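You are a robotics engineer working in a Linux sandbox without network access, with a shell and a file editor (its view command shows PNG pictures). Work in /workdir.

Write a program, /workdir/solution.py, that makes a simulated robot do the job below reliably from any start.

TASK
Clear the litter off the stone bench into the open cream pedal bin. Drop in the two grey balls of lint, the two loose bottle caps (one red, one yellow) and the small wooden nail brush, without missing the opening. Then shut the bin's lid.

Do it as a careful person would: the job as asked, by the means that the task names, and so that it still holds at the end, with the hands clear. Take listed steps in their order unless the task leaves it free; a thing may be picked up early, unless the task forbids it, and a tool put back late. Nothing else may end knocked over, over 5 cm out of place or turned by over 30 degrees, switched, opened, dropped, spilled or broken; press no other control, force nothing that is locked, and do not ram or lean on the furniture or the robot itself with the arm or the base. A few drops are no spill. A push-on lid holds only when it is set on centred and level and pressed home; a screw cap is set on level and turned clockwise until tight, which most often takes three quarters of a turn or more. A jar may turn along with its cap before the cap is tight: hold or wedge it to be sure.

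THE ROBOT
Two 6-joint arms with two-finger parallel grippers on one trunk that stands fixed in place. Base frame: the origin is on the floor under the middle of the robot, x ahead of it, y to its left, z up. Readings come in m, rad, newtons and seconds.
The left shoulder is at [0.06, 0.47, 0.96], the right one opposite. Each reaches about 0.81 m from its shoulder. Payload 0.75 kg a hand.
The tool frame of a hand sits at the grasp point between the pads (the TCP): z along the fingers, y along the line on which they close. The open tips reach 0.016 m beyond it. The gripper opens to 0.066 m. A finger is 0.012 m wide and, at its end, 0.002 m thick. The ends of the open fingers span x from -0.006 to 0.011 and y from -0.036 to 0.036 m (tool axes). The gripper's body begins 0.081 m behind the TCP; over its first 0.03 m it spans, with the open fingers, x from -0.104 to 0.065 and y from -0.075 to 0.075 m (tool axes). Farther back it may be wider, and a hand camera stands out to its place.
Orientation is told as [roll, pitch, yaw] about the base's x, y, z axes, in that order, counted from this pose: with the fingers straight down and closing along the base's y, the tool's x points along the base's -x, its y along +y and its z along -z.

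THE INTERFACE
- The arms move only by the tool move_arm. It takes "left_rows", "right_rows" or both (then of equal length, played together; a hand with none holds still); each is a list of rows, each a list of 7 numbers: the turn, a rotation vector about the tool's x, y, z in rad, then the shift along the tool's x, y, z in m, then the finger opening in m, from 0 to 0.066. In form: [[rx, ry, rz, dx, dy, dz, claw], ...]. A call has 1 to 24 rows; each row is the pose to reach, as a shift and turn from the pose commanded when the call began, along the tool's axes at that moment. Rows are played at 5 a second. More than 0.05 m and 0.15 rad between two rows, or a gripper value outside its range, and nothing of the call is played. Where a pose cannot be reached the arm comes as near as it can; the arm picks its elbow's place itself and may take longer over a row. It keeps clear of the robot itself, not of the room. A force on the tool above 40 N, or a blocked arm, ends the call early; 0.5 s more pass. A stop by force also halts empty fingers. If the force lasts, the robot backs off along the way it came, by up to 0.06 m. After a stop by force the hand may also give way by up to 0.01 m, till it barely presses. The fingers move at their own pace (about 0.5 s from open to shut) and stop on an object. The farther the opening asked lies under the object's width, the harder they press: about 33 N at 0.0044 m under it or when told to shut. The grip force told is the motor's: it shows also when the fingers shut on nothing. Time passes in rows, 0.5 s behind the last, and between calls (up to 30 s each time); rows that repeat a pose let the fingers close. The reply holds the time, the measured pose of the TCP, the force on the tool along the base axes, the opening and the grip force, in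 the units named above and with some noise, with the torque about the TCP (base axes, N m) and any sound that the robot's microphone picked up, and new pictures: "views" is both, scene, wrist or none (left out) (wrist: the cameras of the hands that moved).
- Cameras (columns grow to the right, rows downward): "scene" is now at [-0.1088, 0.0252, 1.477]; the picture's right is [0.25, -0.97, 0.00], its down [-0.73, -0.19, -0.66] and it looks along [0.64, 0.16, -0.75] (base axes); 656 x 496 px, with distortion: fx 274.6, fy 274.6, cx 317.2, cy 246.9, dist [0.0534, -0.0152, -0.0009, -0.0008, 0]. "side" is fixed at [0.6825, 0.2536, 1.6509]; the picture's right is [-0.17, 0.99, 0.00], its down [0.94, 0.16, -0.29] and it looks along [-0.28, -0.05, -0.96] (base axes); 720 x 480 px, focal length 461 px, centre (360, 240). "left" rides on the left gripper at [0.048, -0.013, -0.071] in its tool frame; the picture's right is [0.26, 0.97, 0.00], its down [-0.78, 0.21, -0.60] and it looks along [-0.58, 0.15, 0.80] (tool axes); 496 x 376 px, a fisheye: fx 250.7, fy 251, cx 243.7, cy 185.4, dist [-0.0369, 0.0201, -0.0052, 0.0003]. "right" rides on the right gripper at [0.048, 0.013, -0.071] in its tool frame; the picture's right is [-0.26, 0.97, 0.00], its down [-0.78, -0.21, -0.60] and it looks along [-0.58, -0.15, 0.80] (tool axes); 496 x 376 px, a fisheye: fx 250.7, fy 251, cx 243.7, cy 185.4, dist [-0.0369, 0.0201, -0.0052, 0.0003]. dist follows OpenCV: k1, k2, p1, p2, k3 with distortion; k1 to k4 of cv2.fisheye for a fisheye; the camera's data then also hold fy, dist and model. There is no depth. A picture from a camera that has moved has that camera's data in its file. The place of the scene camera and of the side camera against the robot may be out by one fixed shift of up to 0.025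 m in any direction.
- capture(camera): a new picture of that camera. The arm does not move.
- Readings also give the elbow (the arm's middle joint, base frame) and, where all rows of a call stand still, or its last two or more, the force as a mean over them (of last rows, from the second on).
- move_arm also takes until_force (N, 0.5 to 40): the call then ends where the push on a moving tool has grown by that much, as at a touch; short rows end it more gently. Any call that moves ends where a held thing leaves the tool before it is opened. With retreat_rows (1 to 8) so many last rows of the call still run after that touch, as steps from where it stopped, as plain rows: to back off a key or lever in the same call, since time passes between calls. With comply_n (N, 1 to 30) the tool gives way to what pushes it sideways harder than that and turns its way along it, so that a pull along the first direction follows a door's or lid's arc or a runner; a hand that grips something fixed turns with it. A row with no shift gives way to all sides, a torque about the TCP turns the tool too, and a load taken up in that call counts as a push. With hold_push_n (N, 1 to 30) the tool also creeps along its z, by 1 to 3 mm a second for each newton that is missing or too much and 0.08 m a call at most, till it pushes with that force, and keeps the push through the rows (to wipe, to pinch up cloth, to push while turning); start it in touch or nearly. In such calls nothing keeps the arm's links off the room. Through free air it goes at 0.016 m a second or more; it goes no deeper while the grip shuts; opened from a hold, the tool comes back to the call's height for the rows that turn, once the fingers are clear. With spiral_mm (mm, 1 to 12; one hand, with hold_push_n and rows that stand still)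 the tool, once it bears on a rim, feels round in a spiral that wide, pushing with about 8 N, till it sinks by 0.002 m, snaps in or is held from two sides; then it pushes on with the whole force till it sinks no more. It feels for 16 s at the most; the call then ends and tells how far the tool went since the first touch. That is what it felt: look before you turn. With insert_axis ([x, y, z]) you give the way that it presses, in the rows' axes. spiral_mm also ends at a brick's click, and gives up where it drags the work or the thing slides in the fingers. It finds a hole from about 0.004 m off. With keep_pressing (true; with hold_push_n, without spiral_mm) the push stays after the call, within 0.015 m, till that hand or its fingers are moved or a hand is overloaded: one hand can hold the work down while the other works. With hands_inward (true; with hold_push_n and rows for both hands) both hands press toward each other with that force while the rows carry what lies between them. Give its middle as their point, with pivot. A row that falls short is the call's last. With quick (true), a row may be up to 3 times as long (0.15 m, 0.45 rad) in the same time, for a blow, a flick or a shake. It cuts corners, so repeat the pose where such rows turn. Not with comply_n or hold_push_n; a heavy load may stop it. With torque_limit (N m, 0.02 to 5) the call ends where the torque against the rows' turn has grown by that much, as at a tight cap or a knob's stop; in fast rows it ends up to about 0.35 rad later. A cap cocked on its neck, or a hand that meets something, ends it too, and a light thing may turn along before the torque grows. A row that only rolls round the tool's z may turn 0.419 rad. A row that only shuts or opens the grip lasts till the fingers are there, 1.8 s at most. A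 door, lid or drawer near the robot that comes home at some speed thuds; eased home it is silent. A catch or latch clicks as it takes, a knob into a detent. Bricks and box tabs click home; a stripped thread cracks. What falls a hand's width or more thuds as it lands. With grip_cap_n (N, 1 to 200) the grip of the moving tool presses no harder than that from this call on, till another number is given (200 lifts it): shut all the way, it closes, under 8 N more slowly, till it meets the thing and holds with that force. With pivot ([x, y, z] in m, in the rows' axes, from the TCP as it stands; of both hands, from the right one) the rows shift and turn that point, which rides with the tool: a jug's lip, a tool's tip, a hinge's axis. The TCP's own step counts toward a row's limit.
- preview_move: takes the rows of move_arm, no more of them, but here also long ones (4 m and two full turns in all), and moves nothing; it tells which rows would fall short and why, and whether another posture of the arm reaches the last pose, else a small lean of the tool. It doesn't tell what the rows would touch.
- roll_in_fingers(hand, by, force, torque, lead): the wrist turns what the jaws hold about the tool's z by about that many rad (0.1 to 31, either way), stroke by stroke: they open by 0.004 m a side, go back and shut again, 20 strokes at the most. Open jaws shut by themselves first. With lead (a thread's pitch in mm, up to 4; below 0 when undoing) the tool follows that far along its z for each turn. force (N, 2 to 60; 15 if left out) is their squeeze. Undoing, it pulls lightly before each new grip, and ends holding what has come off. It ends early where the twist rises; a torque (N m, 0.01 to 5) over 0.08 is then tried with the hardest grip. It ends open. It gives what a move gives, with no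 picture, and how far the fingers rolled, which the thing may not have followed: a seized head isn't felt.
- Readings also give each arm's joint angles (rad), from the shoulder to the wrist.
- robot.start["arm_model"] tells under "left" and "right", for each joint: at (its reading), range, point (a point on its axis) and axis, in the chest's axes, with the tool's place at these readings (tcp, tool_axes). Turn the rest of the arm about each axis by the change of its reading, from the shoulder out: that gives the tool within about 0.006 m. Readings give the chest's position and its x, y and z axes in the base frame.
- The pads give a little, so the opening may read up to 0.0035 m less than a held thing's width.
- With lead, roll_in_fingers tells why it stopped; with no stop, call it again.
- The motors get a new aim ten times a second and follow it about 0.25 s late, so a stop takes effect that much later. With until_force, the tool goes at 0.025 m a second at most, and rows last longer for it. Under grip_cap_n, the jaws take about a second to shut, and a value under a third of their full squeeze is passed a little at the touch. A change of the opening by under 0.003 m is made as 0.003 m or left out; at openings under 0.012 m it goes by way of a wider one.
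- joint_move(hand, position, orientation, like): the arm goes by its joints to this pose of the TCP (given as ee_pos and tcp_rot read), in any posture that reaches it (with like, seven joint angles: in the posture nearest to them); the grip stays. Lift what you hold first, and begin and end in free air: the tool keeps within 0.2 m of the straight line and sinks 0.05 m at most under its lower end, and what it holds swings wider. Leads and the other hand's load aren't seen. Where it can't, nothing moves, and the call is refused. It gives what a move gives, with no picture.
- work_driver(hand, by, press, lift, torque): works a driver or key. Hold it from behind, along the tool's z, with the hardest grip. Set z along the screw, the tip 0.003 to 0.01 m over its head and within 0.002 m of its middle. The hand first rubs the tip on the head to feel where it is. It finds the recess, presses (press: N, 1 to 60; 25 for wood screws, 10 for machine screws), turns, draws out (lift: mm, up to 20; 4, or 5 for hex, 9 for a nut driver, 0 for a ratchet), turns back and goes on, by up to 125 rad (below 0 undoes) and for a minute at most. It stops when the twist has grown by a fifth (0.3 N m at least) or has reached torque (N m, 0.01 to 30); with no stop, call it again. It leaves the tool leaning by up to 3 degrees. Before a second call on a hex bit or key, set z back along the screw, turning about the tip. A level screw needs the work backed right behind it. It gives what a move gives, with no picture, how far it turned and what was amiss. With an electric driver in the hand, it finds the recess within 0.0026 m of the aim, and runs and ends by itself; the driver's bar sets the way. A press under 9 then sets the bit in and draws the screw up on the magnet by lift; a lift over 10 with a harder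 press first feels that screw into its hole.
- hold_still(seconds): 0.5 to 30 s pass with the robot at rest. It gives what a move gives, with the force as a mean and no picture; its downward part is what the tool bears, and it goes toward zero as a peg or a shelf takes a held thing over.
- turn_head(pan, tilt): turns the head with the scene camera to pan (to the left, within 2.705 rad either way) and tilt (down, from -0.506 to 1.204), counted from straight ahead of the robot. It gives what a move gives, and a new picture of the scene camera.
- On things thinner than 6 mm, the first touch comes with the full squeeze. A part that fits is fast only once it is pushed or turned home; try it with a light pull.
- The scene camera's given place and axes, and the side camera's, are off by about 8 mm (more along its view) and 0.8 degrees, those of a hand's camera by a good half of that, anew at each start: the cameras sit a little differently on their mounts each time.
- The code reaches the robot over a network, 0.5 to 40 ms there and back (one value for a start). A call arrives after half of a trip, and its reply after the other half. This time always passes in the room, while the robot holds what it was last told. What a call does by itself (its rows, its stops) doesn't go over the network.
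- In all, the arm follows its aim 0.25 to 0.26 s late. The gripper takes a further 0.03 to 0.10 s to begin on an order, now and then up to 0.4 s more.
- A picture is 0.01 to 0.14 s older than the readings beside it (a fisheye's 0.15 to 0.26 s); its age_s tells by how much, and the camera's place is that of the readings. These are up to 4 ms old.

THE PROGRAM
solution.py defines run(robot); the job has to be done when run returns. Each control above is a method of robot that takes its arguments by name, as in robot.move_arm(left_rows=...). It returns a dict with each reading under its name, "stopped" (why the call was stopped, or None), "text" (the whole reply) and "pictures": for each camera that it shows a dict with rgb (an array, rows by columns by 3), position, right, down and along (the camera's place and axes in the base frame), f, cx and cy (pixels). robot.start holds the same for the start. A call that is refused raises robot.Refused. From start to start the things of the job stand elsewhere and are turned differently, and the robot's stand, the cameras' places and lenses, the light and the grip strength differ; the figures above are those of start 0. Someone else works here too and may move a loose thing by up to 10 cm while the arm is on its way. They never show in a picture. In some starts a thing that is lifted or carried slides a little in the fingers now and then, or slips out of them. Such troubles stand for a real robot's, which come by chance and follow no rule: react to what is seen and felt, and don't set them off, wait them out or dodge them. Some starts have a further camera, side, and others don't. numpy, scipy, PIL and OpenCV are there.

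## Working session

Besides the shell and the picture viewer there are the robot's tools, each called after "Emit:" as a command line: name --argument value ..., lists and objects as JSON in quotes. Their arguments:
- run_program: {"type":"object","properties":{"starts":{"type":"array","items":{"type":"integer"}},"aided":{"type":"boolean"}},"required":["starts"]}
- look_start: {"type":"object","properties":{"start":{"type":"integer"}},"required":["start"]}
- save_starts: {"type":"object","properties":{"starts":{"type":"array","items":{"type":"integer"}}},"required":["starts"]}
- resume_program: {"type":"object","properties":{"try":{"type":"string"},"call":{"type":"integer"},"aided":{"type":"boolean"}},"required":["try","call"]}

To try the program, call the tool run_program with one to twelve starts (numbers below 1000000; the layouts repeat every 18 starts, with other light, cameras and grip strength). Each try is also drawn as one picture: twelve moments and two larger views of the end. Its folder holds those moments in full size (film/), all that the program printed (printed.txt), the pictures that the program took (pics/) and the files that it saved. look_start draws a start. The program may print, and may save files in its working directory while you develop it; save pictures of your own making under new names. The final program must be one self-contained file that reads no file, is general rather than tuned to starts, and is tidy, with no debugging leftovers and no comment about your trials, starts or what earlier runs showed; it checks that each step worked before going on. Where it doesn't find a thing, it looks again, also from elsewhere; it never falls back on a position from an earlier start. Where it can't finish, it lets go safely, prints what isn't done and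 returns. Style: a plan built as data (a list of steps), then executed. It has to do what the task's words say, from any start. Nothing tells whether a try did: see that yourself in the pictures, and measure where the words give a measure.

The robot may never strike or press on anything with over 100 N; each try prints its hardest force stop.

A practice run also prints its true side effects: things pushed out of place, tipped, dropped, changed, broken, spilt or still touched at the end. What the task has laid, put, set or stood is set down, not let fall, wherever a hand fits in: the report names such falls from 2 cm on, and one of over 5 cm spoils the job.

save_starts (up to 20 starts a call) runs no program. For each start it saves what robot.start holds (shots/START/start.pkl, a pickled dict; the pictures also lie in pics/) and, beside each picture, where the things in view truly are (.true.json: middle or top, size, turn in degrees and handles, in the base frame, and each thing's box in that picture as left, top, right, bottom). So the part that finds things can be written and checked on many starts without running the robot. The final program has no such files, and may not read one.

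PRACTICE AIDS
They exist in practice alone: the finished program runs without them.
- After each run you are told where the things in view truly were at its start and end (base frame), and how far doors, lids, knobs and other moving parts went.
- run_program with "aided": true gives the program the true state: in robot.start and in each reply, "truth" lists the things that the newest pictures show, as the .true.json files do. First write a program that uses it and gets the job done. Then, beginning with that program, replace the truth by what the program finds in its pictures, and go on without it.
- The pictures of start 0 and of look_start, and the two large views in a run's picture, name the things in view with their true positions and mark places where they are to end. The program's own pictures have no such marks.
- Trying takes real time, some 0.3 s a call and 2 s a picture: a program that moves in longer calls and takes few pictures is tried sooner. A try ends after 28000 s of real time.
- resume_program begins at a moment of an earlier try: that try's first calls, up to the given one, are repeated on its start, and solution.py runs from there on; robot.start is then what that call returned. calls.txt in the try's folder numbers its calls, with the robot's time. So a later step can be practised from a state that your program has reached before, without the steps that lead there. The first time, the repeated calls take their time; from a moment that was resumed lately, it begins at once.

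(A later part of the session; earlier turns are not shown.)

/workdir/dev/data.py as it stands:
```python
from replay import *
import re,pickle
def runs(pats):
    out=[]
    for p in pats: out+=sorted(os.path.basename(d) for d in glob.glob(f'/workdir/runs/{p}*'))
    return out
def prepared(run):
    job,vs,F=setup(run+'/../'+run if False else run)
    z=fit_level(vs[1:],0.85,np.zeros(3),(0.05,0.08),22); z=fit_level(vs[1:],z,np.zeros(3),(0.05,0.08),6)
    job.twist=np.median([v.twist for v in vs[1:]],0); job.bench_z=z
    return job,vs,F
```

Emit:
run_program --starts '[120,121,122,123,124,125,126,127,128,129,130,131]'

```text
start 120: the program ran to its end; ended at 232 s after 195 calls; force stops 0; side effects: none; picture: runs/016_start120/film.png
truly, at the start (base frame, m): ball of lint middle [0.398, 0.371, 0.858]; pedal bin middle [0.4, 0.13, 0.372], turned -180.0 degrees; ball of lint middle [0.48, 0.367, 0.859]; lid middle [0.4, 0.45, 0.864], turned -90.0 degrees; lid middle [0.49, 0.45, 0.868], turned -90.0 degrees; nail brush middle [0.585, 0.375, 0.867], turned -91.0 degrees; pedal bin lid middle [0.4, -0.018, 0.674], turned to 94.0 degrees (shut 0.0, open 94.0)
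truly, at the end (base frame, m): ball of lint middle [0.346, 0.166, 0.232]; pedal bin middle [0.4, 0.13, 0.372], turned -180.0 degrees; ball of lint middle [0.45, 0.041, 0.234]; lid middle [0.354, 0.043, 0.242], turned -39.0 degrees; lid middle [0.479, 0.173, 0.242], turned -68.0 degrees; nail brush middle [0.461, 0.1, 0.242], turned -111.0 degrees; pedal bin lid middle [0.4, 0.131, 0.563], turned to -0.0 degrees (shut 0.0, open 94.0)
truly, parts that move: pedal bin lid turns from 0 (shut) to 94 (open) degrees: 94 at the start, -0 to 94 on the way, -0 at the end; pedal turns from 0 (shut) to 6 (open) degrees: -0 at the start, -0 to -0 on the way, -0 at the end
bench at height 0.850 with: ball of lint, red cap, ball of lint, yellow cap, nail brush
bin's rim at [0.398 0.14  0.57 ], radius 0.109, hinge towards 273 degrees, lid at 106
the ball of lint is in the bin
the ball of lint is in the bin
the red cap is in the bin
the yellow cap is in the bin
the nail brush is in the bin
the lid is shut
all done

start 121: the program ran to its end; ended at 258 s after 218 calls; force stops 0; side effects: none; picture: runs/016_start121/film.png
truly, at the start (base frame, m): ball of lint middle [0.448, 0.421, 0.858]; pedal bin middle [0.45, 0.18, 0.372], turned 180.0 degrees; ball of lint middle [0.53, 0.417, 0.859]; lid middle [0.45, 0.5, 0.864], turned -90.0 degrees; lid middle [0.54, 0.5, 0.868], turned -90.0 degrees; nail brush middle [0.735, 0.492, 0.867], turned 118.0 degrees; pedal bin lid middle [0.45, 0.032, 0.674], turned to 94.0 degrees (shut 0.0, open 94.0)
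truly, at the end (base frame, m): ball of lint middle [0.375, 0.122, 0.232]; pedal bin middle [0.45, 0.18, 0.372], turned 180.0 degrees; ball of lint middle [0.387, 0.229, 0.233]; lid middle [0.436, 0.19, 0.238], turned -84.0 degrees; lid middle [0.434, 0.194, 0.242], turned -93.0 degrees; nail brush middle [0.476, 0.135, 0.241], turned 87.0 degrees; pedal bin lid middle [0.45, 0.181, 0.563], turned to -0.0 degrees (shut 0.0, open 94.0)
truly, parts that move: pedal bin lid turns from 0 (shut) to 94 (open) degrees: 94 at the start, -0 to 94 on the way, -0 at the end; pedal turns from 0 (shut) to 6 (open) degrees: -0 at the start, -0 to -0 on the way, -0 at the end
bench at height 0.849 with: ball of lint, red cap, ball of lint, yellow cap, nail brush
bin's rim at [0.442 0.168 0.543], radius 0.116, hinge towards 273 degrees, lid at 98
the ball of lint is in the bin
the ball of lint is in the bin
the red cap is in the bin
the yellow cap is in the bin
drawing the nail brush nearer from [0.744 0.496 0.849]
the nail brush is in the bin
the lid is shut
all done

start 122: the program ran to its end; ended at 236 s after 203 calls; force stops 0; side effects: none; picture: runs/016_start122/film.png
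truly, at the start (base frame, m): ball of lint middle [0.448, 0.421, 0.858]; pedal bin middle [0.45, 0.18, 0.372], turned 180.0 degrees; ball of lint middle [0.53, 0.417, 0.859]; lid middle [0.45, 0.5, 0.864], turned -90.0 degrees; lid middle [0.54, 0.5, 0.868], turned -90.0 degrees; nail brush middle [0.721, 0.467, 0.867], turned -106.0 degrees; pedal bin lid middle [0.45, 0.032, 0.674], turned to 94.0 degrees (shut 0.0, open 94.0)
truly, at the end (base frame, m): ball of lint middle [0.523, 0.233, 0.232]; pedal bin middle [0.45, 0.18, 0.372], turned 180.0 degrees; ball of lint middle [0.54, 0.154, 0.232]; lid middle [0.469, 0.088, 0.242], turned -172.0 degrees; lid middle [0.453, 0.271, 0.242], turned 134.0 degrees; nail brush middle [0.43, 0.211, 0.241], turned 176.0 degrees; pedal bin lid middle [0.45, 0.181, 0.563], turned to -0.0 degrees (shut 0.0, open 94.0)
truly, parts that move: pedal bin lid turns from 0 (shut) to 94 (open) degrees: 94 at the start, -0 to 94 on the way, -0 at the end; pedal turns from 0 (shut) to 6 (open) degrees: -0 at the start, -0 to -0 on the way, -0 at the end
bench at height 0.853 with: ball of lint, red cap, nail brush, ball of lint, yellow cap
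bin's rim at [0.453 0.181 0.559], radius 0.112, hinge towards 270 degrees, lid at 94
the ball of lint is in the bin
the ball of lint is in the bin
the red cap is in the bin
the yellow cap is in the bin
the nail brush is in the bin
the lid is shut
all done

start 123: the program ran to its end; ended at 230 s after 190 calls; force stops 0; side effects: none; picture: runs/016_start123/film.png
truly, at the start (base frame, m): ball of lint middle [0.398, 0.371, 0.858]; pedal bin middle [0.4, 0.13, 0.372], turned -180.0 degrees; ball of lint middle [0.48, 0.367, 0.859]; lid middle [0.4, 0.45, 0.864], turned -90.0 degrees; lid middle [0.49, 0.45, 0.868], turned -90.0 degrees; nail brush middle [0.655, 0.348, 0.867], turned 160.0 degrees; pedal bin lid middle [0.4, -0.018, 0.674], turned to 94.0 degrees (shut 0.0, open 94.0)
truly, at the end (base frame, m): ball of lint middle [0.339, 0.186, 0.232]; pedal bin middle [0.4, 0.13, 0.372], turned -180.0 degrees; ball of lint middle [0.394, 0.059, 0.232]; lid middle [0.495, 0.149, 0.238], turned -163.0 degrees; lid middle [0.341, 0.065, 0.242], turned 16.0 degrees; nail brush middle [0.342, 0.133, 0.242], turned -31.0 degrees; pedal bin lid middle [0.4, 0.131, 0.563], turned to -0.0 degrees (shut 0.0, open 94.0)
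truly, parts that move: pedal bin lid turns from 0 (shut) to 94 (open) degrees: 94 at the start, -0 to 94 on the way, -0 at the end; pedal turns from 0 (shut) to 6 (open) degrees: -0 at the start, -0 to -0 on the way, -0 at the end
bench at height 0.844 with: nail brush, ball of lint, red cap, ball of lint, yellow cap
bin's rim at [0.376 0.141 0.546], radius 0.116, hinge towards 276 degrees, lid at 106
the ball of lint is in the bin
the ball of lint is in the bin
the red cap is in the bin
the yellow cap is in the bin
the nail brush is in the bin
the lid is shut
all done

start 124: the program ran to its end; ended at 237 s after 204 calls; force stops 0; side effects: none; picture: runs/016_start124/film.png
truly, at the start (base frame, m): ball of lint middle [0.448, 0.421, 0.858]; pedal bin middle [0.45, 0.18, 0.372], turned 180.0 degrees; ball of lint middle [0.53, 0.417, 0.859]; lid middle [0.45, 0.5, 0.864], turned -90.0 degrees; lid middle [0.54, 0.5, 0.868], turned -90.0 degrees; nail brush middle [0.695, 0.578, 0.867], turned -6.0 degrees; pedal bin lid middle [0.45, 0.032, 0.674], turned to 94.0 degrees (shut 0.0, open 94.0)
truly, at the end (base frame, m): ball of lint middle [0.417, 0.138, 0.232]; pedal bin middle [0.45, 0.18, 0.372], turned 180.0 degrees; ball of lint middle [0.359, 0.213, 0.232]; lid middle [0.432, 0.186, 0.238], turned -97.0 degrees; lid middle [0.434, 0.186, 0.242], turned -95.0 degrees; nail brush middle [0.446, 0.177, 0.277], turned 4.0 degrees; pedal bin lid middle [0.45, 0.181, 0.563], turned to -0.0 degrees (shut 0.0, open 94.0)
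truly, parts that move: pedal bin lid turns from 0 (shut) to 94 (open) degrees: 94 at the start, -0 to 94 on the way, -0 at the end; pedal turns from 0 (shut) to 6 (open) degrees: -0 at the start, -0 to -0 on the way, -0 at the end
bench at height 0.847 with: ball of lint, red cap, ball of lint, yellow cap, nail brush
bin's rim at [0.446 0.16  0.517], radius 0.122, hinge towards 273 degrees, lid at 98
the ball of lint is in the bin
the ball of lint is in the bin
the red cap is in the bin
the yellow cap is in the bin
the nail brush is in the bin
the lid is shut
all done

start 125: the program ran to its end; ended at 233 s after 202 calls; force stops 0; side effects: none; picture: runs/016_start125/film.png
truly, at the start (base frame, m): ball of lint middle [0.398, 0.371, 0.858]; pedal bin middle [0.4, 0.13, 0.372], turned -180.0 degrees; ball of lint middle [0.48, 0.367, 0.859]; lid middle [0.4, 0.45, 0.864], turned -90.0 degrees; lid middle [0.49, 0.45, 0.868], turned -90.0 degrees; nail brush middle [0.596, 0.48, 0.867], turned 81.0 degrees; pedal bin lid middle [0.4, -0.018, 0.674], turned to 94.0 degrees (shut 0.0, open 94.0)
truly, at the end (base frame, m): ball of lint middle [0.318, 0.091, 0.232]; pedal bin middle [0.4, 0.13, 0.372], turned -180.0 degrees; ball of lint middle [0.486, 0.087, 0.233]; lid middle [0.433, 0.131, 0.238], turned -65.0 degrees; lid middle [0.471, 0.106, 0.25], turned 164.0 degrees; nail brush middle [0.371, 0.126, 0.254], turned 0.0 degrees; pedal bin lid middle [0.4, 0.131, 0.563], turned to -0.0 degrees (shut 0.0, open 94.0)
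truly, parts that move: pedal bin lid turns from 0 (shut) to 94 (open) degrees: 94 at the start, -0 to 94 on the way, -0 at the end; pedal turns from 0 (shut) to 6 (open) degrees: -0 at the start, -0 to -0 on the way, -0 at the end
bench at height 0.851 with: ball of lint, red cap, ball of lint, yellow cap, nail brush
bin's rim at [0.398 0.115 0.568], radius 0.110, hinge towards 273 degrees, lid at 98
the ball of lint is in the bin
the ball of lint is in the bin
the red cap is in the bin
the yellow cap is in the bin
the nail brush is in the bin
the lid is shut
all done

start 126: the program ran to its end; ended at 230 s after 204 calls; force stops 1, the hardest at 40 N; side effects: none; picture: runs/016_start126/film.png
truly, at the start (base frame, m): ball of lint middle [0.448, 0.421, 0.858]; pedal bin middle [0.45, 0.18, 0.372], turned 180.0 degrees; ball of lint middle [0.53, 0.417, 0.859]; lid middle [0.45, 0.5, 0.864], turned -90.0 degrees; lid middle [0.54, 0.5, 0.868], turned -90.0 degrees; nail brush middle [0.7, 0.445, 0.867], turned 17.0 degrees; pedal bin lid middle [0.45, 0.032, 0.674], turned to 94.0 degrees (shut 0.0, open 94.0)
truly, at the end (base frame, m): ball of lint middle [0.427, 0.276, 0.232]; pedal bin middle [0.45, 0.18, 0.372], turned 180.0 degrees; ball of lint middle [0.525, 0.17, 0.233]; lid middle [0.507, 0.256, 0.238], turned 33.0 degrees; lid middle [0.363, 0.2, 0.242], turned 43.0 degrees; nail brush middle [0.433, 0.128, 0.241], turned -165.0 degrees; pedal bin lid middle [0.45, 0.181, 0.563], turned to -0.0 degrees (shut 0.0, open 94.0)
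truly, parts that move: pedal bin lid turns from 0 (shut) to 94 (open) degrees: 94 at the start, -0 to 94 on the way, -0 at the end; pedal turns from 0 (shut) to 6 (open) degrees: -0 at the start, -0 to -0 on the way, -0 at the end
bench at height 0.846 with: ball of lint, red cap, nail brush, ball of lint, yellow cap
bin's rim at [0.435 0.178 0.557], radius 0.112, hinge towards 276 degrees, lid at 98
the ball of lint is in the bin
the ball of lint is in the bin
the red cap is in the bin
the yellow cap is in the bin
the nail brush is in the bin
the lid is shut
all done

start 127: the program ran to its end; ended at 228 s after 196 calls; force stops 0; side effects: none; picture: runs/016_start127/film.png
truly, at the start (base frame, m): ball of lint middle [0.448, 0.421, 0.858]; pedal bin middle [0.45, 0.18, 0.372], turned 180.0 degrees; ball of lint middle [0.53, 0.417, 0.859]; lid middle [0.45, 0.5, 0.864], turned -90.0 degrees; lid middle [0.54, 0.5, 0.868], turned -90.0 degrees; nail brush middle [0.724, 0.484, 0.867], turned 127.0 degrees; pedal bin lid middle [0.45, 0.032, 0.674], turned to 94.0 degrees (shut 0.0, open 94.0)
truly, at the end (base frame, m): ball of lint middle [0.472, 0.28, 0.232]; pedal bin middle [0.45, 0.18, 0.372], turned 180.0 degrees; ball of lint middle [0.363, 0.135, 0.233]; lid middle [0.515, 0.25, 0.238], turned -132.0 degrees; lid middle [0.513, 0.245, 0.242], turned -145.0 degrees; nail brush middle [0.389, 0.166, 0.241], turned -17.0 degrees; pedal bin lid middle [0.45, 0.181, 0.563], turned to -0.0 degrees (shut 0.0, open 94.0)
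truly, parts that move: pedal bin lid turns from 0 (shut) to 94 (open) degrees: 94 at the start, -0 to 94 on the way, -0 at the end; pedal turns from 0 (shut) to 6 (open) degrees: -0 at the start, -0 to -0 on the way, -0 at the end
bench at height 0.850 with: ball of lint, red cap, ball of lint, yellow cap, nail brush
bin's rim at [0.449 0.18  0.535], radius 0.118, hinge towards 270 degrees, lid at 98
the ball of lint is in the bin
the ball of lint is in the bin
the red cap is in the bin
the yellow cap is in the bin
the nail brush is in the bin
the lid is shut
all done

start 128: the program ran to its end; ended at 229 s after 197 calls; force stops 0; side effects: none; picture: runs/016_start128/film.png
truly, at the start (base frame, m): ball of lint middle [0.448, 0.421, 0.858]; pedal bin middle [0.45, 0.18, 0.372], turned 180.0 degrees; ball of lint middle [0.53, 0.417, 0.859]; lid middle [0.45, 0.5, 0.864], turned -90.0 degrees; lid middle [0.54, 0.5, 0.868], turned -90.0 degrees; nail brush middle [0.663, 0.488, 0.867], turned -48.0 degrees; pedal bin lid middle [0.45, 0.032, 0.674], turned to 94.0 degrees (shut 0.0, open 94.0)
truly, at the end (base frame, m): ball of lint middle [0.412, 0.088, 0.233]; pedal bin middle [0.45, 0.18, 0.372], turned 180.0 degrees; ball of lint middle [0.429, 0.167, 0.233]; lid middle [0.43, 0.202, 0.238], turned -110.0 degrees; lid middle [0.511, 0.112, 0.242], turned -118.0 degrees; nail brush middle [0.461, 0.163, 0.242], turned 74.0 degrees; pedal bin lid middle [0.45, 0.181, 0.563], turned to -0.0 degrees (shut 0.0, open 94.0)
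truly, parts that move: pedal bin lid turns from 0 (shut) to 94 (open) degrees: 94 at the start, -0 to 94 on the way, -0 at the end; pedal turns from 0 (shut) to 6 (open) degrees: -0 at the start, -0 to -0 on the way, -0 at the end
bench at height 0.852 with: ball of lint, red cap, nail brush, ball of lint, yellow cap
bin's rim at [0.46  0.182 0.542], radius 0.116, hinge towards 267 degrees, lid at 106
the ball of lint is in the bin
the ball of lint is in the bin
the red cap is in the bin
the yellow cap is in the bin
the nail brush is in the bin
the lid is shut
all done

start 129: the program ran to its end; ended at 243 s after 212 calls; force stops 0; side effects: none; picture: runs/016_start129/film.png
truly, at the start (base frame, m): ball of lint middle [0.398, 0.371, 0.858]; pedal bin middle [0.4, 0.13, 0.372], turned 180.0 degrees; ball of lint middle [0.48, 0.367, 0.859]; lid middle [0.4, 0.45, 0.864], turned -90.0 degrees; lid middle [0.49, 0.45, 0.868], turned -90.0 degrees; nail brush middle [0.668, 0.484, 0.867], turned -153.0 degrees; pedal bin lid middle [0.4, -0.018, 0.674], turned to 94.0 degrees (shut 0.0, open 94.0)
truly, at the end (base frame, m): ball of lint middle [0.394, 0.188, 0.232]; pedal bin middle [0.4, 0.13, 0.372], turned 180.0 degrees; ball of lint middle [0.427, 0.035, 0.233]; lid middle [0.307, 0.16, 0.238], turned -75.0 degrees; lid middle [0.478, 0.096, 0.242], turned -156.0 degrees; nail brush middle [0.39, 0.13, 0.241], turned 170.0 degrees; pedal bin lid middle [0.4, 0.131, 0.563], turned to -0.0 degrees (shut 0.0, open 94.0)
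truly, parts that move: pedal bin lid turns from 0 (shut) to 94 (open) degrees: 94 at the start, -0 to 94 on the way, -0 at the end; pedal turns from 0 (shut) to 6 (open) degrees: -0 at the start, -0 to -0 on the way, -0 at the end
bench at height 0.854 with: ball of lint, red cap, ball of lint, yellow cap, nail brush
bin's rim at [0.409 0.126 0.556], radius 0.112, hinge towards 267 degrees, lid at 98
the ball of lint is in the bin
the ball of lint is in the bin
the red cap is in the bin
the yellow cap is in the bin
the nail brush is in the bin
the lid is shut
all done

start 130: the program ran to its end; ended at 238 s after 203 calls; force stops 0; side effects: none; picture: runs/016_start130/film.png
truly, at the start (base frame, m): ball of lint middle [0.448, 0.421, 0.858]; pedal bin middle [0.45, 0.18, 0.372], turned 180.0 degrees; ball of lint middle [0.53, 0.417, 0.859]; lid middle [0.45, 0.5, 0.864], turned -90.0 degrees; lid middle [0.54, 0.5, 0.868], turned -90.0 degrees; nail brush middle [0.657, 0.432, 0.867], turned -104.0 degrees; pedal bin lid middle [0.45, 0.032, 0.674], turned to 94.0 degrees (shut 0.0, open 94.0)
truly, at the end (base frame, m): ball of lint middle [0.482, 0.265, 0.232]; pedal bin middle [0.45, 0.18, 0.372], turned 180.0 degrees; ball of lint middle [0.546, 0.156, 0.233]; lid middle [0.466, 0.18, 0.238], turned -89.0 degrees; lid middle [0.471, 0.178, 0.242], turned -89.0 degrees; nail brush middle [0.414, 0.206, 0.241], turned -71.0 degrees; pedal bin lid middle [0.45, 0.181, 0.563], turned to -0.0 degrees (shut 0.0, open 94.0)
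truly, parts that move: pedal bin lid turns from 0 (shut) to 94 (open) degrees: 94 at the start, -0 to 94 on the way, -0 at the end; pedal turns from 0 (shut) to 6 (open) degrees: -0 at the start, -0 to -0 on the way, -0 at the end
bench at height 0.850 with: ball of lint, red cap, nail brush, ball of lint, yellow cap
bin's rim at [0.455 0.176 0.528], radius 0.119, hinge towards 270 degrees, lid at 102
the ball of lint is in the bin
the ball of lint is in the bin
the red cap is in the bin
the yellow cap is in the bin
the nail brush is in the bin
the lid is shut
all done

start 131: the program ran to its end; ended at 234 s after 194 calls; force stops 0; side effects: none; picture: runs/016_start131/film.png
truly, at the start (base frame, m): ball of lint middle [0.448, 0.421, 0.858]; pedal bin middle [0.45, 0.18, 0.372], turned 180.0 degrees; ball of lint middle [0.53, 0.417, 0.859]; lid middle [0.45, 0.5, 0.864], turned -90.0 degrees; lid middle [0.54, 0.5, 0.868], turned -90.0 degrees; nail brush middle [0.668, 0.57, 0.867], turned 15.0 degrees; pedal bin lid middle [0.45, 0.032, 0.674], turned to 94.0 degrees (shut 0.0, open 94.0)
truly, at the end (base frame, m): ball of lint middle [0.547, 0.213, 0.232]; pedal bin middle [0.45, 0.18, 0.372], turned 180.0 degrees; ball of lint middle [0.489, 0.123, 0.233]; lid middle [0.44, 0.192, 0.238], turned -89.0 degrees; lid middle [0.447, 0.193, 0.252], turned -89.0 degrees; nail brush middle [0.502, 0.192, 0.26], turned 7.0 degrees; pedal bin lid middle [0.45, 0.181, 0.563], turned to -0.0 degrees (shut 0.0, open 94.0)
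truly, parts that move: pedal bin lid turns from 0 (shut) to 94 (open) degrees: 94 at the start, -0 to 94 on the way, -0 at the end; pedal turns from 0 (shut) to 6 (open) degrees: -0 at the start, -0 to -0 on the way, -0 at the end
bench at height 0.852 with: ball of lint, red cap, ball of lint, yellow cap, nail brush
bin's rim at [0.454 0.183 0.553], radius 0.113, hinge towards 270 degrees, lid at 98
the ball of lint is in the bin
the ball of lint is in the bin
the red cap is in the bin
the yellow cap is in the bin
the nail brush is in the bin
the lid is shut
all done
```

```bash
cd /workdir; ls runs/016_start126; grep -n -B8 -A10 "stop=[^N]" runs/016_start126/log.txt | cut -c1-260 | tail -70
```

```text
calls.txt
film
film.png
log.txt
pics
printed.txt
solution.py
156-163.8 hold l  {'seconds': 0.7} p=[0.693, 0.4459, 0.9145] rot=[-0.089, -0.361, 0.356] F=[-31.4, 1.5, -4.5] w=0.0657 g=0.1 stop=None 
157-   capture
158-166.0 move l n=6 d=[4.0, 4.0, 44.0] c=0.066 {} p=[0.7016, 0.4486, 0.8715] rot=[-0.082, -0.349, 0.353] F=[-30.5, 1.7, 0.4] w=0.0657 g=0.1 stop=None 
159-167.2 hold l  {'seconds': 0.7} p=[0.702, 0.4487, 0.8716] rot=[-0.082, -0.351, 0.353] F=[-27.5, 0.7, 0.4] w=0.0657 g=0.0 stop=None 
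160-   capture
161-168.6 move l n=3 d=[0, 0, 0] c=0.000 {'grip_cap_n': 30} p=[0.7035, 0.4487, 0.872] rot=[-0.082, -0.349, 0.354] F=[-34.1, 1.9, -0.1] w=0.0336 g=23.1 stop=None 
162-169.7 move l n=3 d=[-19.0, -4.0, -72.0] c=0.000 {} p=[0.6948, 0.4497, 0.913] rot=[-0.063, -0.312, 0.344] F=[-3.4, 0.4, -9.8] w=0.0336 g=23.4 stop=None 
163-170.7 move l n=2 d=[-11.0, -4.0, -31.0] c=0.000 {} p=[0.6965, 0.4479, 0.9476] rot=[-0.087, -0.351, 0.352] F=[26.2, -1.8, -1.0] w=0.0336 g=22.7 stop=None 
164:171.4 move l n=10 d=[229.0, 50.0, -76.0] c=0.000 {} p=[0.6962, 0.4475, 0.9504] rot=[-0.089, -0.354, 0.353] F=[-28.9, 1.3, -8.8] w=0.0336 g=22.7 stop=stopped in row 1 (left hand): the force on the tool passed its limit at 40 N (the readings are from after t
165-172.5 move l n=3 d=[0, 0, 0] c=0.000 {} p=[0.6966, 0.4475, 0.953] rot=[-0.092, -0.358, 0.354] F=[-30.8, 0.9, -7.3] w=0.0336 g=23.2 stop=None 
166-175.1 move l n=10 d=[230.0, 51.0, -73.0] c=0.000 {} p=[0.4587, 0.4165, 0.9287] rot=[0.011, 0.0, 0.113] F=[18.7, -1.2, -2.9] w=0.0336 g=22.9 stop=None 
167-176.8 move l n=6 d=[51.0, -224.0, -10.0] c=0.000 {} p=[0.4266, 0.1934, 0.9481] rot=[-0.001, -0.016, 0.094] F=[-15.4, 12.8, -4.4] w=0.0336 g=23.2 stop=None 
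168-178.0 hold l  {'seconds': 0.7} p=[0.4272, 0.1924, 0.9481] rot=[-0.001, -0.016, 0.094] F=[-14.7, 12.3, -4.6] w=0.0336 g=22.4 stop=None 
169-   capture
170-180.0 move l n=7 d=[-1.0, -5.0, 301.0] c=0.000 {} p=[0.4313, 0.1874, 0.651] rot=[0.007, 0.007, 0.109] F=[-12.7, 9.2, 7.4] w=0.0336 g=23.0 stop=None 
171-181.2 hold l  {'seconds': 0.7} p=[0.4323, 0.1869, 0.6495] rot=[0.007, 0.006, 0.108] F=[-12.2, 9.0, 7.9] w=0.0336 g=22.4 stop=None 
172-   capture
173-182.6 move l n=3 d=[0, 0, 0] c=0.066 {} p=[0.4337, 0.1862, 0.6492] rot=[0.0, 0.002, 0.106] F=[-5.1, 2.6, 5.1] w=0.0655 g=0.1 stop=None heard: thud
174-183.8 hold l  {'seconds': 0.7} p=[0.4339, 0.1862, 0.6491] rot=[-0.002, 0.002, 0.106] F=[-4.6, 1.9, 4.7] w=0.0655 g=0.1 stop=None 
```

View /workdir/runs/016_start126/film.png

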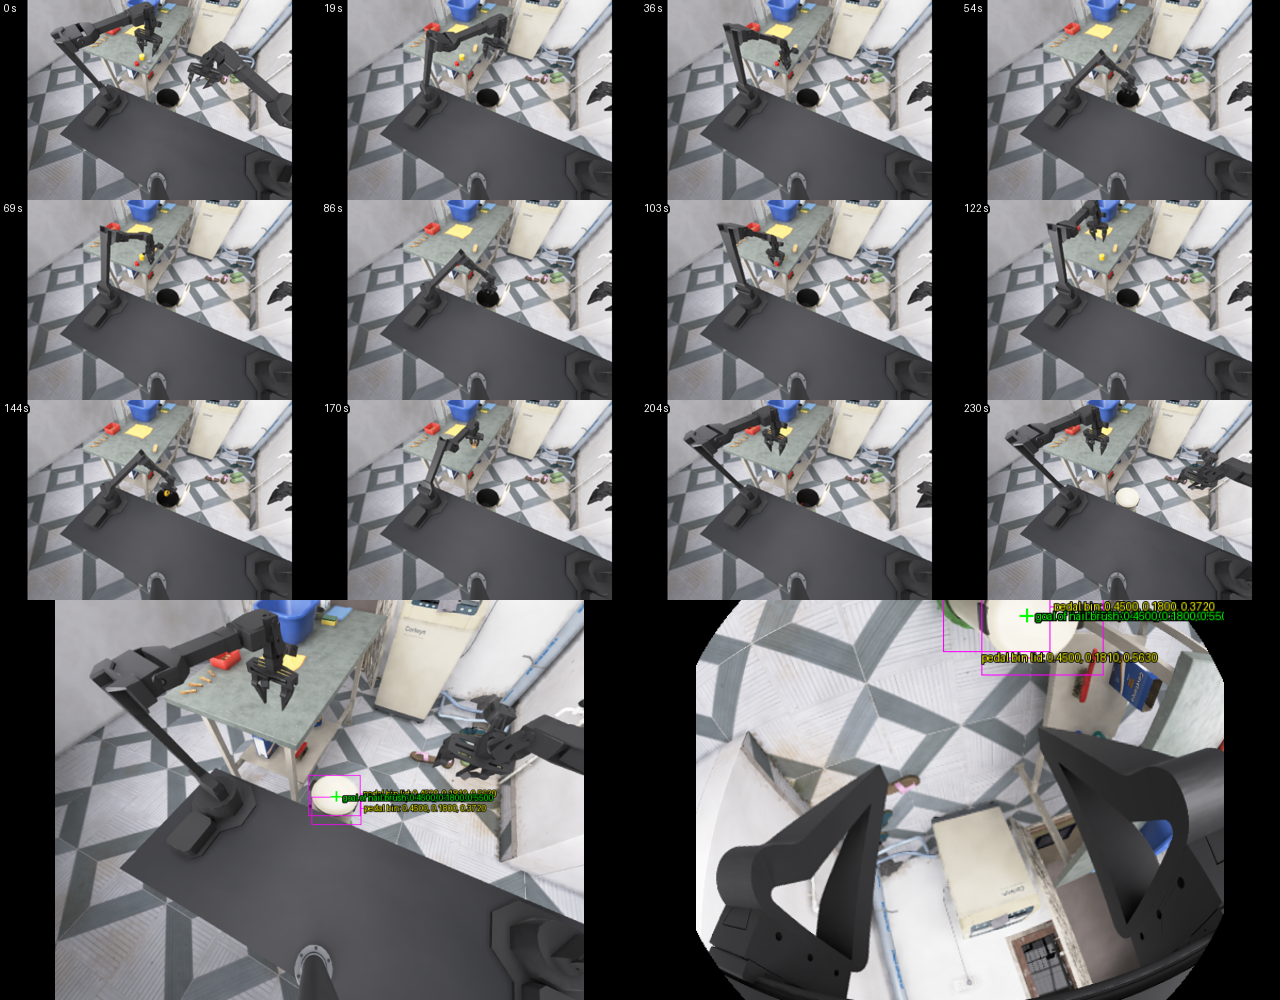

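```bash
cd /workdir/dev; cat t21.py; python t21.py 2>&1 | tail -30
```

```text
from data import *
import ast
sh=np.array([0.06,0.47,0.96]); rows=[]
for run in runs(sys.argv[1:]):
    best=(0,0); lo=1
    for line in open(f'/workdir/runs/{run}/log.txt'):
        m=re.search(r' l .*c=([0-9.]+).* p=(\[.*?\]) rot=(\[.*?\]) F=(\[.*?\])',line)
        if not m: continue
        p,r,F=(np.array(ast.literal_eval(x)) for x in m.groups()[1:])
        spare=0.6058-np.linalg.norm(p-0.1997*tool_axes(*r)[:,2]-sh)
        rows.append((spare,np.linalg.norm(F)))
        if np.linalg.norm(F)>best[0]: best=(np.linalg.norm(F),spare,p)
        lo=min(lo,spare)
    print(run,'max F %.1f at spare %.3f'%best[:2],best[2],'least spare %.3f'%lo)
rows=np.array(rows)
for a,b in zip([-1,.005,.01,.015,.02,.025,.03,.04,.06,.1],[.005,.01,.015,.02,.025,.03,.04,.06,.1,1]):
    f=rows[(rows[:,0]>=a)&(rows[:,0]<b),1]
    if len(f): print(a,b,len(f),np.percentile(f,[50,90,100]).round(1))
Traceback (most recent call last):
  File "/workdir/dev/t21.py", line 17, in <module>
    f=rows[(rows[:,0]>=a)&(rows[:,0]<b),1]
            ~~~~^^^^^
IndexError: too many indices for array: array is 1-dimensional, but 2 were indexed
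```

```bash
cd /workdir/dev; python t21.py 016 010 009 2>&1 | tail -50; cat ../runs/016_start121/log.txt | sed -n '/yellow cap is in/,/nail brush is in/p' | cut -c1-220
```

```text
016_start120 max F 26.8 at spare 0.022 [0.5776 0.3806 1.025 ] least spare 0.022
016_start121 max F 35.7 at spare 0.009 [0.7864 0.4985 0.8852] least spare 0.005
016_start122 max F 34.2 at spare 0.020 [0.7204 0.4649 0.8808] least spare 0.011
016_start123 max F 28.3 at spare 0.023 [0.6438 0.3644 0.9799] least spare 0.013
016_start124 max F 30.6 at spare 0.009 [0.6973 0.5829 0.9428] least spare 0.009
016_start125 max F 30.7 at spare 0.039 [0.5968 0.4749 0.9558] least spare 0.017
016_start126 max F 34.2 at spare 0.019 [0.6558 0.4292 1.0126] least spare 0.012
016_start127 max F 28.6 at spare 0.018 [0.7254 0.4872 0.878 ] least spare 0.010
016_start128 max F 32.1 at spare 0.015 [0.6317 0.5032 1.0325] least spare 0.015
016_start129 max F 37.5 at spare 0.019 [0.6442 0.47   0.9895] least spare 0.011
016_start130 max F 29.5 at spare 0.016 [0.6287 0.4198 1.0258] least spare 0.016
016_start131 max F 30.5 at spare 0.029 [0.6707 0.5691 0.8706] least spare 0.016
010_start108 max F 33.9 at spare 0.019 [0.6554 0.427  1.0106] least spare 0.017
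010_start109 max F 25.1 at spare 0.037 [0.6618 0.5268 1.0145] least spare 0.036
010_start110 max F 31.3 at spare 0.007 [0.6325 0.5015 1.033 ] least spare 0.007
010_start111 max F 34.9 at spare 0.007 [0.6404 0.4735 1.033 ] least spare 0.007
010_start112 max F 27.7 at spare 0.008 [0.631  0.4061 1.0351] least spare 0.008
010_start113 max F 32.2 at spare 0.015 [0.6337 0.5585 1.0288] least spare 0.015
010_start114 max F 33.0 at spare 0.018 [0.6783 0.4367 0.9145] least spare 0.007
010_start115 max F 29.8 at spare 0.028 [0.6028 0.4099 1.0198] least spare 0.028
010_start116 max F 28.1 at spare 0.017 [0.6077 0.5246 1.0211] least spare 0.017
010_start117 max F 33.3 at spare 0.005 [0.6468 0.4603 0.9787] least spare 0.000
010_start118 max F 37.2 at spare 0.021 [0.6407 0.5072 0.9872] least spare 0.011
010_start119 max F 30.0 at spare 0.017 [0.6041 0.5253 1.0212] least spare 0.017
009_start102 max F 33.7 at spare 0.023 [0.5838 0.3748 0.9767] least spare 0.009
009_start103 max F 27.8 at spare 0.022 [0.7394 0.4969 0.8785] least spare 0.018
009_start104 max F 34.4 at spare 0.015 [0.7191 0.4624 0.8786] least spare 0.004
009_start105 max F 27.5 at spare 0.019 [0.6373 0.3585 1.021 ] least spare 0.000
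009_start106 max F 31.5 at spare 0.026 [0.6914 0.5832 0.9524] least spare 0.026
009_start107 max F 31.3 at spare 0.015 [0.5948 0.4779 1.0278] least spare 0.015
-1 0.005 8 [12.4 31.3 33.6]
0.005 0.01 17 [27.7 33.9 35.7]
0.01 0.015 23 [15.7 32.  34. ]
0.015 0.02 59 [18.2 33.2 37.5]
0.02 0.025 64 [11.2 30.6 37.2]
0.025 0.03 67 [13.4 30.8 33.8]
0.03 0.04 69 [16.3 27.9 34.8]
0.04 0.06 143 [22.6 26.3 28.6]
0.06 0.1 827 [ 9.6 21.  27. ]
0.1 1 1633 [ 9.1 17.3 23.4]
## the yellow cap is in the bin
155.8 move l n=1 d=[-0.0, -0.0, -22.0] c=0.066 {} p=[0.4398, 0.1788, 0.9589] rot=[0.033, 0.037, 0.049] F=[-0.1, -0.1, -8.9] w=0.0657 g=0.1 stop=None 
158.9 move l n=13 d=[-243.0, 343.0, -42.0] c=0.066 {} p=[0.6622, 0.532, 1.0189] rot=[0.302, -0.609, -1.071] F=[-24.9, -6.5, -7.4] w=0.0657 g=0.1 stop=None 
159.9 move l n=2 d=[15.0, -4.0, 37.0] c=0.066 {} p=[0.6722, 0.5293, 0.9818] rot=[0.285, -0.574, -1.082] F=[-25.7, -6.5, -3.8] w=0.0657 g=0.0 stop=None 
161.1 hold l  {'seconds': 0.7} p=[0.6728, 0.529, 0.9819] rot=[0.288, -0.572, -1.085] F=[-24.7, -4.8, -4.4] w=0.0657 g=0.0 stop=None 
   capture
## drawing the nail brush nearer from [0.744 0.496 0.849]
163.5 move l n=3 d=[0, 0, 0] c=0.020 {} p=[0.6745, 0.5293, 0.9823] rot=[0.293, -0.567, -1.087] F=[-20.8, -5.2, -3.4] w=0.0198 g=0.0 stop=None 
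165.8 move l n=9 d=[-40.0, 38.0, 73.0] c=0.020 {} p=[0.7548, 0.4982, 0.9513] rot=[-0.043, -0.726, 0.024] F=[-31.1, -2.2, -2.6] w=0.0198 g=0.1 stop=None 
166.7 move l n=2 d=[4.0, 1.0, 46.0] c=0.020 {} p=[0.7854, 0.498, 0.9191] rot=[-0.037, -0.74, 0.033] F=[-33.5, -0.6, -2.2] w=0.0198 g=0.1 stop=None 
168.1 move l n=4 d=[25.0, 1.0, 24.0] c=0.020 {} p=[0.7864, 0.4985, 0.8852] rot=[-0.054, -0.74, 0.051] F=[34.5, 2.1, 9.1] w=0.0198 g=0.1 stop=None 
169.2 move l n=3 d=[17.0, -1.0, -16.0] c=0.020 {} p=[0.7643, 0.4957, 0.885] rot=[-0.052, -0.728, 0.035] F=[33.0, 1.7, 7.1] w=0.0198 g=0.1 stop=None 
170.7 move l n=5 d=[31.0, -0.0, -28.0] c=0.020 {} p=[0.723, 0.4949, 0.885] rot=[-0.045, -0.729, 0.033] F=[26.4, 0.9, 5.4] w=0.0198 g=0.5 stop=None 
172.6 move l n=7 d=[45.0, -2.0, -40.0] c=0.020 {} p=[0.6638, 0.493, 0.8852] rot=[-0.035, -0.728, 0.028] F=[22.8, 0.3, 4.9] w=0.0198 g=0.1 stop=None 
173.5 move l n=2 d=[-34.0, -1.0, -23.0] c=0.020 {} p=[0.6642, 0.4924, 0.8968] rot=[-0.027, -0.676, 0.003] F=[-2.1, 0.6, -8.9] w=0.0198 g=0.1 stop=None 
174.4 move l n=2 d=[-24.0, -1.0, -60.0] c=0.020 {} p=[0.6493, 0.4925, 0.9646] rot=[-0.025, -0.689, 0.0] F=[16.9, 0.3, -3.2] w=0.0198 g=0.1 stop=None 
175.8 move l n=3 d=[0, 0, 0] c=0.066 {} p=[0.6481, 0.4931, 0.9644] rot=[-0.026, -0.688, 0.0] F=[23.4, 0.6, -0.4] w=0.066 g=0.0 stop=None 
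178.1 move l n=9 d=[162.0, -80.0, -255.0] c=0.066 {} p=[0.3614, 0.4199, 1.0653] rot=[0.005, -0.031, 0.005] F=[14.2, -1.6, 4.9] w=0.066 g=0.1 stop=None 
179.3 hold l  {'seconds': 0.7} p=[0.3593, 0.4194, 1.0651] rot=[0.009, -0.023, 0.002] F=[10.0, -2.1, 1.0] w=0.066 g=0.1 stop=None 
   capture
181.7 move l n=9 d=[-241.0, 62.0, 56.0] c=0.066 {} p=[0.598, 0.4826, 1.0221] rot=[0.018, -0.086, -1.017] F=[-28.8, -1.8, -11.6] w=0.066 g=0.1 stop=None 
182.4 move l n=1 d=[-0.0, 3.0, 32.0] c=0.066 {} p=[0.6047, 0.483, 0.9943] rot=[0.014, -0.087, -1.026] F=[7.2, 1.0, 8.0] w=0.066 g=0.0 stop=None 
183.2 move l n=1 d=[0.0, -3.0, 4.0] c=0.066 {} p=[0.6027, 0.4813, 0.9824] rot=[0.004, -0.07, -1.027] F=[16.8, 1.1, 7.7] w=0.066 g=0.0 stop=None 
184.1 move l n=1 d=[-0.0, -0.0, -8.0] c=0.066 {} p=[0.6014, 0.4811, 0.9826] rot=[-0.004, -0.066, -1.026] F=[2.8, 0.6, -1.3] w=0.066 g=0.0 stop=None 
184.8 move l n=1 d=[-1.0, 1.0, -7.0] c=0.066 {} p=[0.6013, 0.4802, 0.9829] rot=[-0.005, -0.072, -1.027] F=[2.2, 0.2, -4.0] w=0.066 g=0.1 stop=None 
186.0 hold l  {'seconds': 0.7} p=[0.6015, 0.4802, 0.9834] rot=[-0.004, -0.073, -1.026] F=[-1.5, -0.7, -4.8] w=0.066 g=0.0 stop=None 
   capture
187.0 move l n=2 d=[2.0, 9.0, 32.0] c=0.066 {} p=[0.6108, 0.4838, 0.948] rot=[0.047, -0.077, -1.133] F=[34.6, 1.6, 3.4] w=0.066 g=0.0 stop=None 
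188.2 hold l  {'seconds': 0.7} p=[0.6108, 0.484, 0.9481] rot=[0.049, -0.077, -1.133] F=[32.6, 1.7, 2.8] w=0.066 g=0.0 stop=None 
   capture
189.2 move l n=1 d=[2.0, -3.0, 31.0] c=0.066 {} p=[0.6107, 0.4853, 0.9206] rot=[0.059, -0.073, -1.138] F=[28.6, 0.6, 1.5] w=0.066 g=0.1 stop=None 
190.4 hold l  {'seconds': 0.7} p=[0.6103, 0.4852, 0.9199] rot=[0.059, -0.073, -1.138] F=[26.5, 1.6, 1.5] w=0.066 g=0.0 stop=None 
   capture
193.2 move l n=6 d=[0.0, -2.0, 47.0] c=0.066 {'until_force': 12} p=[0.6164, 0.4831, 0.8967] rot=[0.101, -0.078, -1.143] F=[5.0, 0.0, 6.6] w=0.066 g=0.1 stop=None 
194.7 move l n=3 d=[3.0, -6.0, 23.0] c=0.066 {'until_force': 20} p=[0.6113, 0.4828, 0.8723] rot=[0.056, -0.06, -1.14] F=[6.0, 0.8, 5.8] w=0.066 g=0.0 stop=None 
195.9 hold l  {'seconds': 0.7} p=[0.6111, 0.4828, 0.8718] rot=[0.054, -0.059, -1.139] F=[5.0, 0.4, 5.5] w=0.066 g=0.0 stop=None 
   capture
197.3 move l n=3 d=[0, 0, 0] c=0.000 {'grip_cap_n': 30} p=[0.611, 0.4822, 0.8714] rot=[0.054, -0.061, -1.14] F=[-15.7, -0.1, 1.9] w=0.0327 g=33.1 stop=None 
198.6 move l n=4 d=[-3.0, 3.0, -77.0] c=0.000 {} p=[0.6074, 0.4814, 0.9195] rot=[0.005, -0.044, -1.133] F=[-3.4, -0.5, -9.0] w=0.0327 g=32.7 stop=None 
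199.5 move l n=2 d=[-1.0, 3.0, -29.0] c=0.000 {} p=[0.6102, 0.4818, 0.9475] rot=[0.048, -0.063, -1.134] F=[-1.1, -1.2, -9.8] w=0.0327 g=32.9 stop=None 
202.1 move l n=10 d=[11.0, -171.0, -0.0] c=0.000 {} p=[0.4533, 0.4212, 0.9473] rot=[0.007, -0.026, 0.054] F=[18.9, -2.0, 0.7] w=0.0327 g=32.9 stop=None 
203.8 move l n=6 d=[25.0, -242.0, 6.0] c=0.000 {} p=[0.4391, 0.1802, 0.9489] rot=[0.005, -0.03, 0.058] F=[-15.8, 12.4, -6.3] w=0.0327 g=32.4 stop=None 
205.0 hold l  {'seconds': 0.7} p=[0.4397, 0.1784, 0.9492] rot=[0.005, -0.03, 0.056] F=[-16.2, 13.9, -5.5] w=0.0327 g=32.8 stop=None 
   capture
207.2 move l n=8 d=[8.0, -2.0, 316.0] c=0.000 {} p=[0.4388, 0.1781, 0.6349] rot=[0.009, 0.005, 0.049] F=[-13.4, 9.4, 8.4] w=0.0327 g=32.3 stop=None 
208.4 hold l  {'seconds': 0.7} p=[0.4395, 0.1776, 0.6339] rot=[0.007, 0.004, 0.049] F=[-13.9, 9.3, 9.5] w=0.0327 g=32.7 stop=None 
   capture
209.7 move l n=3 d=[0, 0, 0] c=0.066 {} p=[0.4406, 0.1767, 0.6338] rot=[-0.003, 0.005, 0.047] F=[-7.3, 5.0, 8.1] w=0.0657 g=0.1 stop=None heard: thud
210.9 hold l  {'seconds': 0.7} p=[0.4408, 0.1766, 0.6337] rot=[-0.005, 0.005, 0.047] F=[-6.6, 4.5, 7.1] w=0.0657 g=0.0 stop=None 
   capture
213.5 move l n=10 d=[1.0, -1.0, -325.0] c=0.066 {} p=[0.4406, 0.1773, 0.9378] rot=[0.018, 0.035, 0.049] F=[-0.1, 0.6, -8.4] w=0.0657 g=0.1 stop=None 
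## the nail brush is in the bin
```

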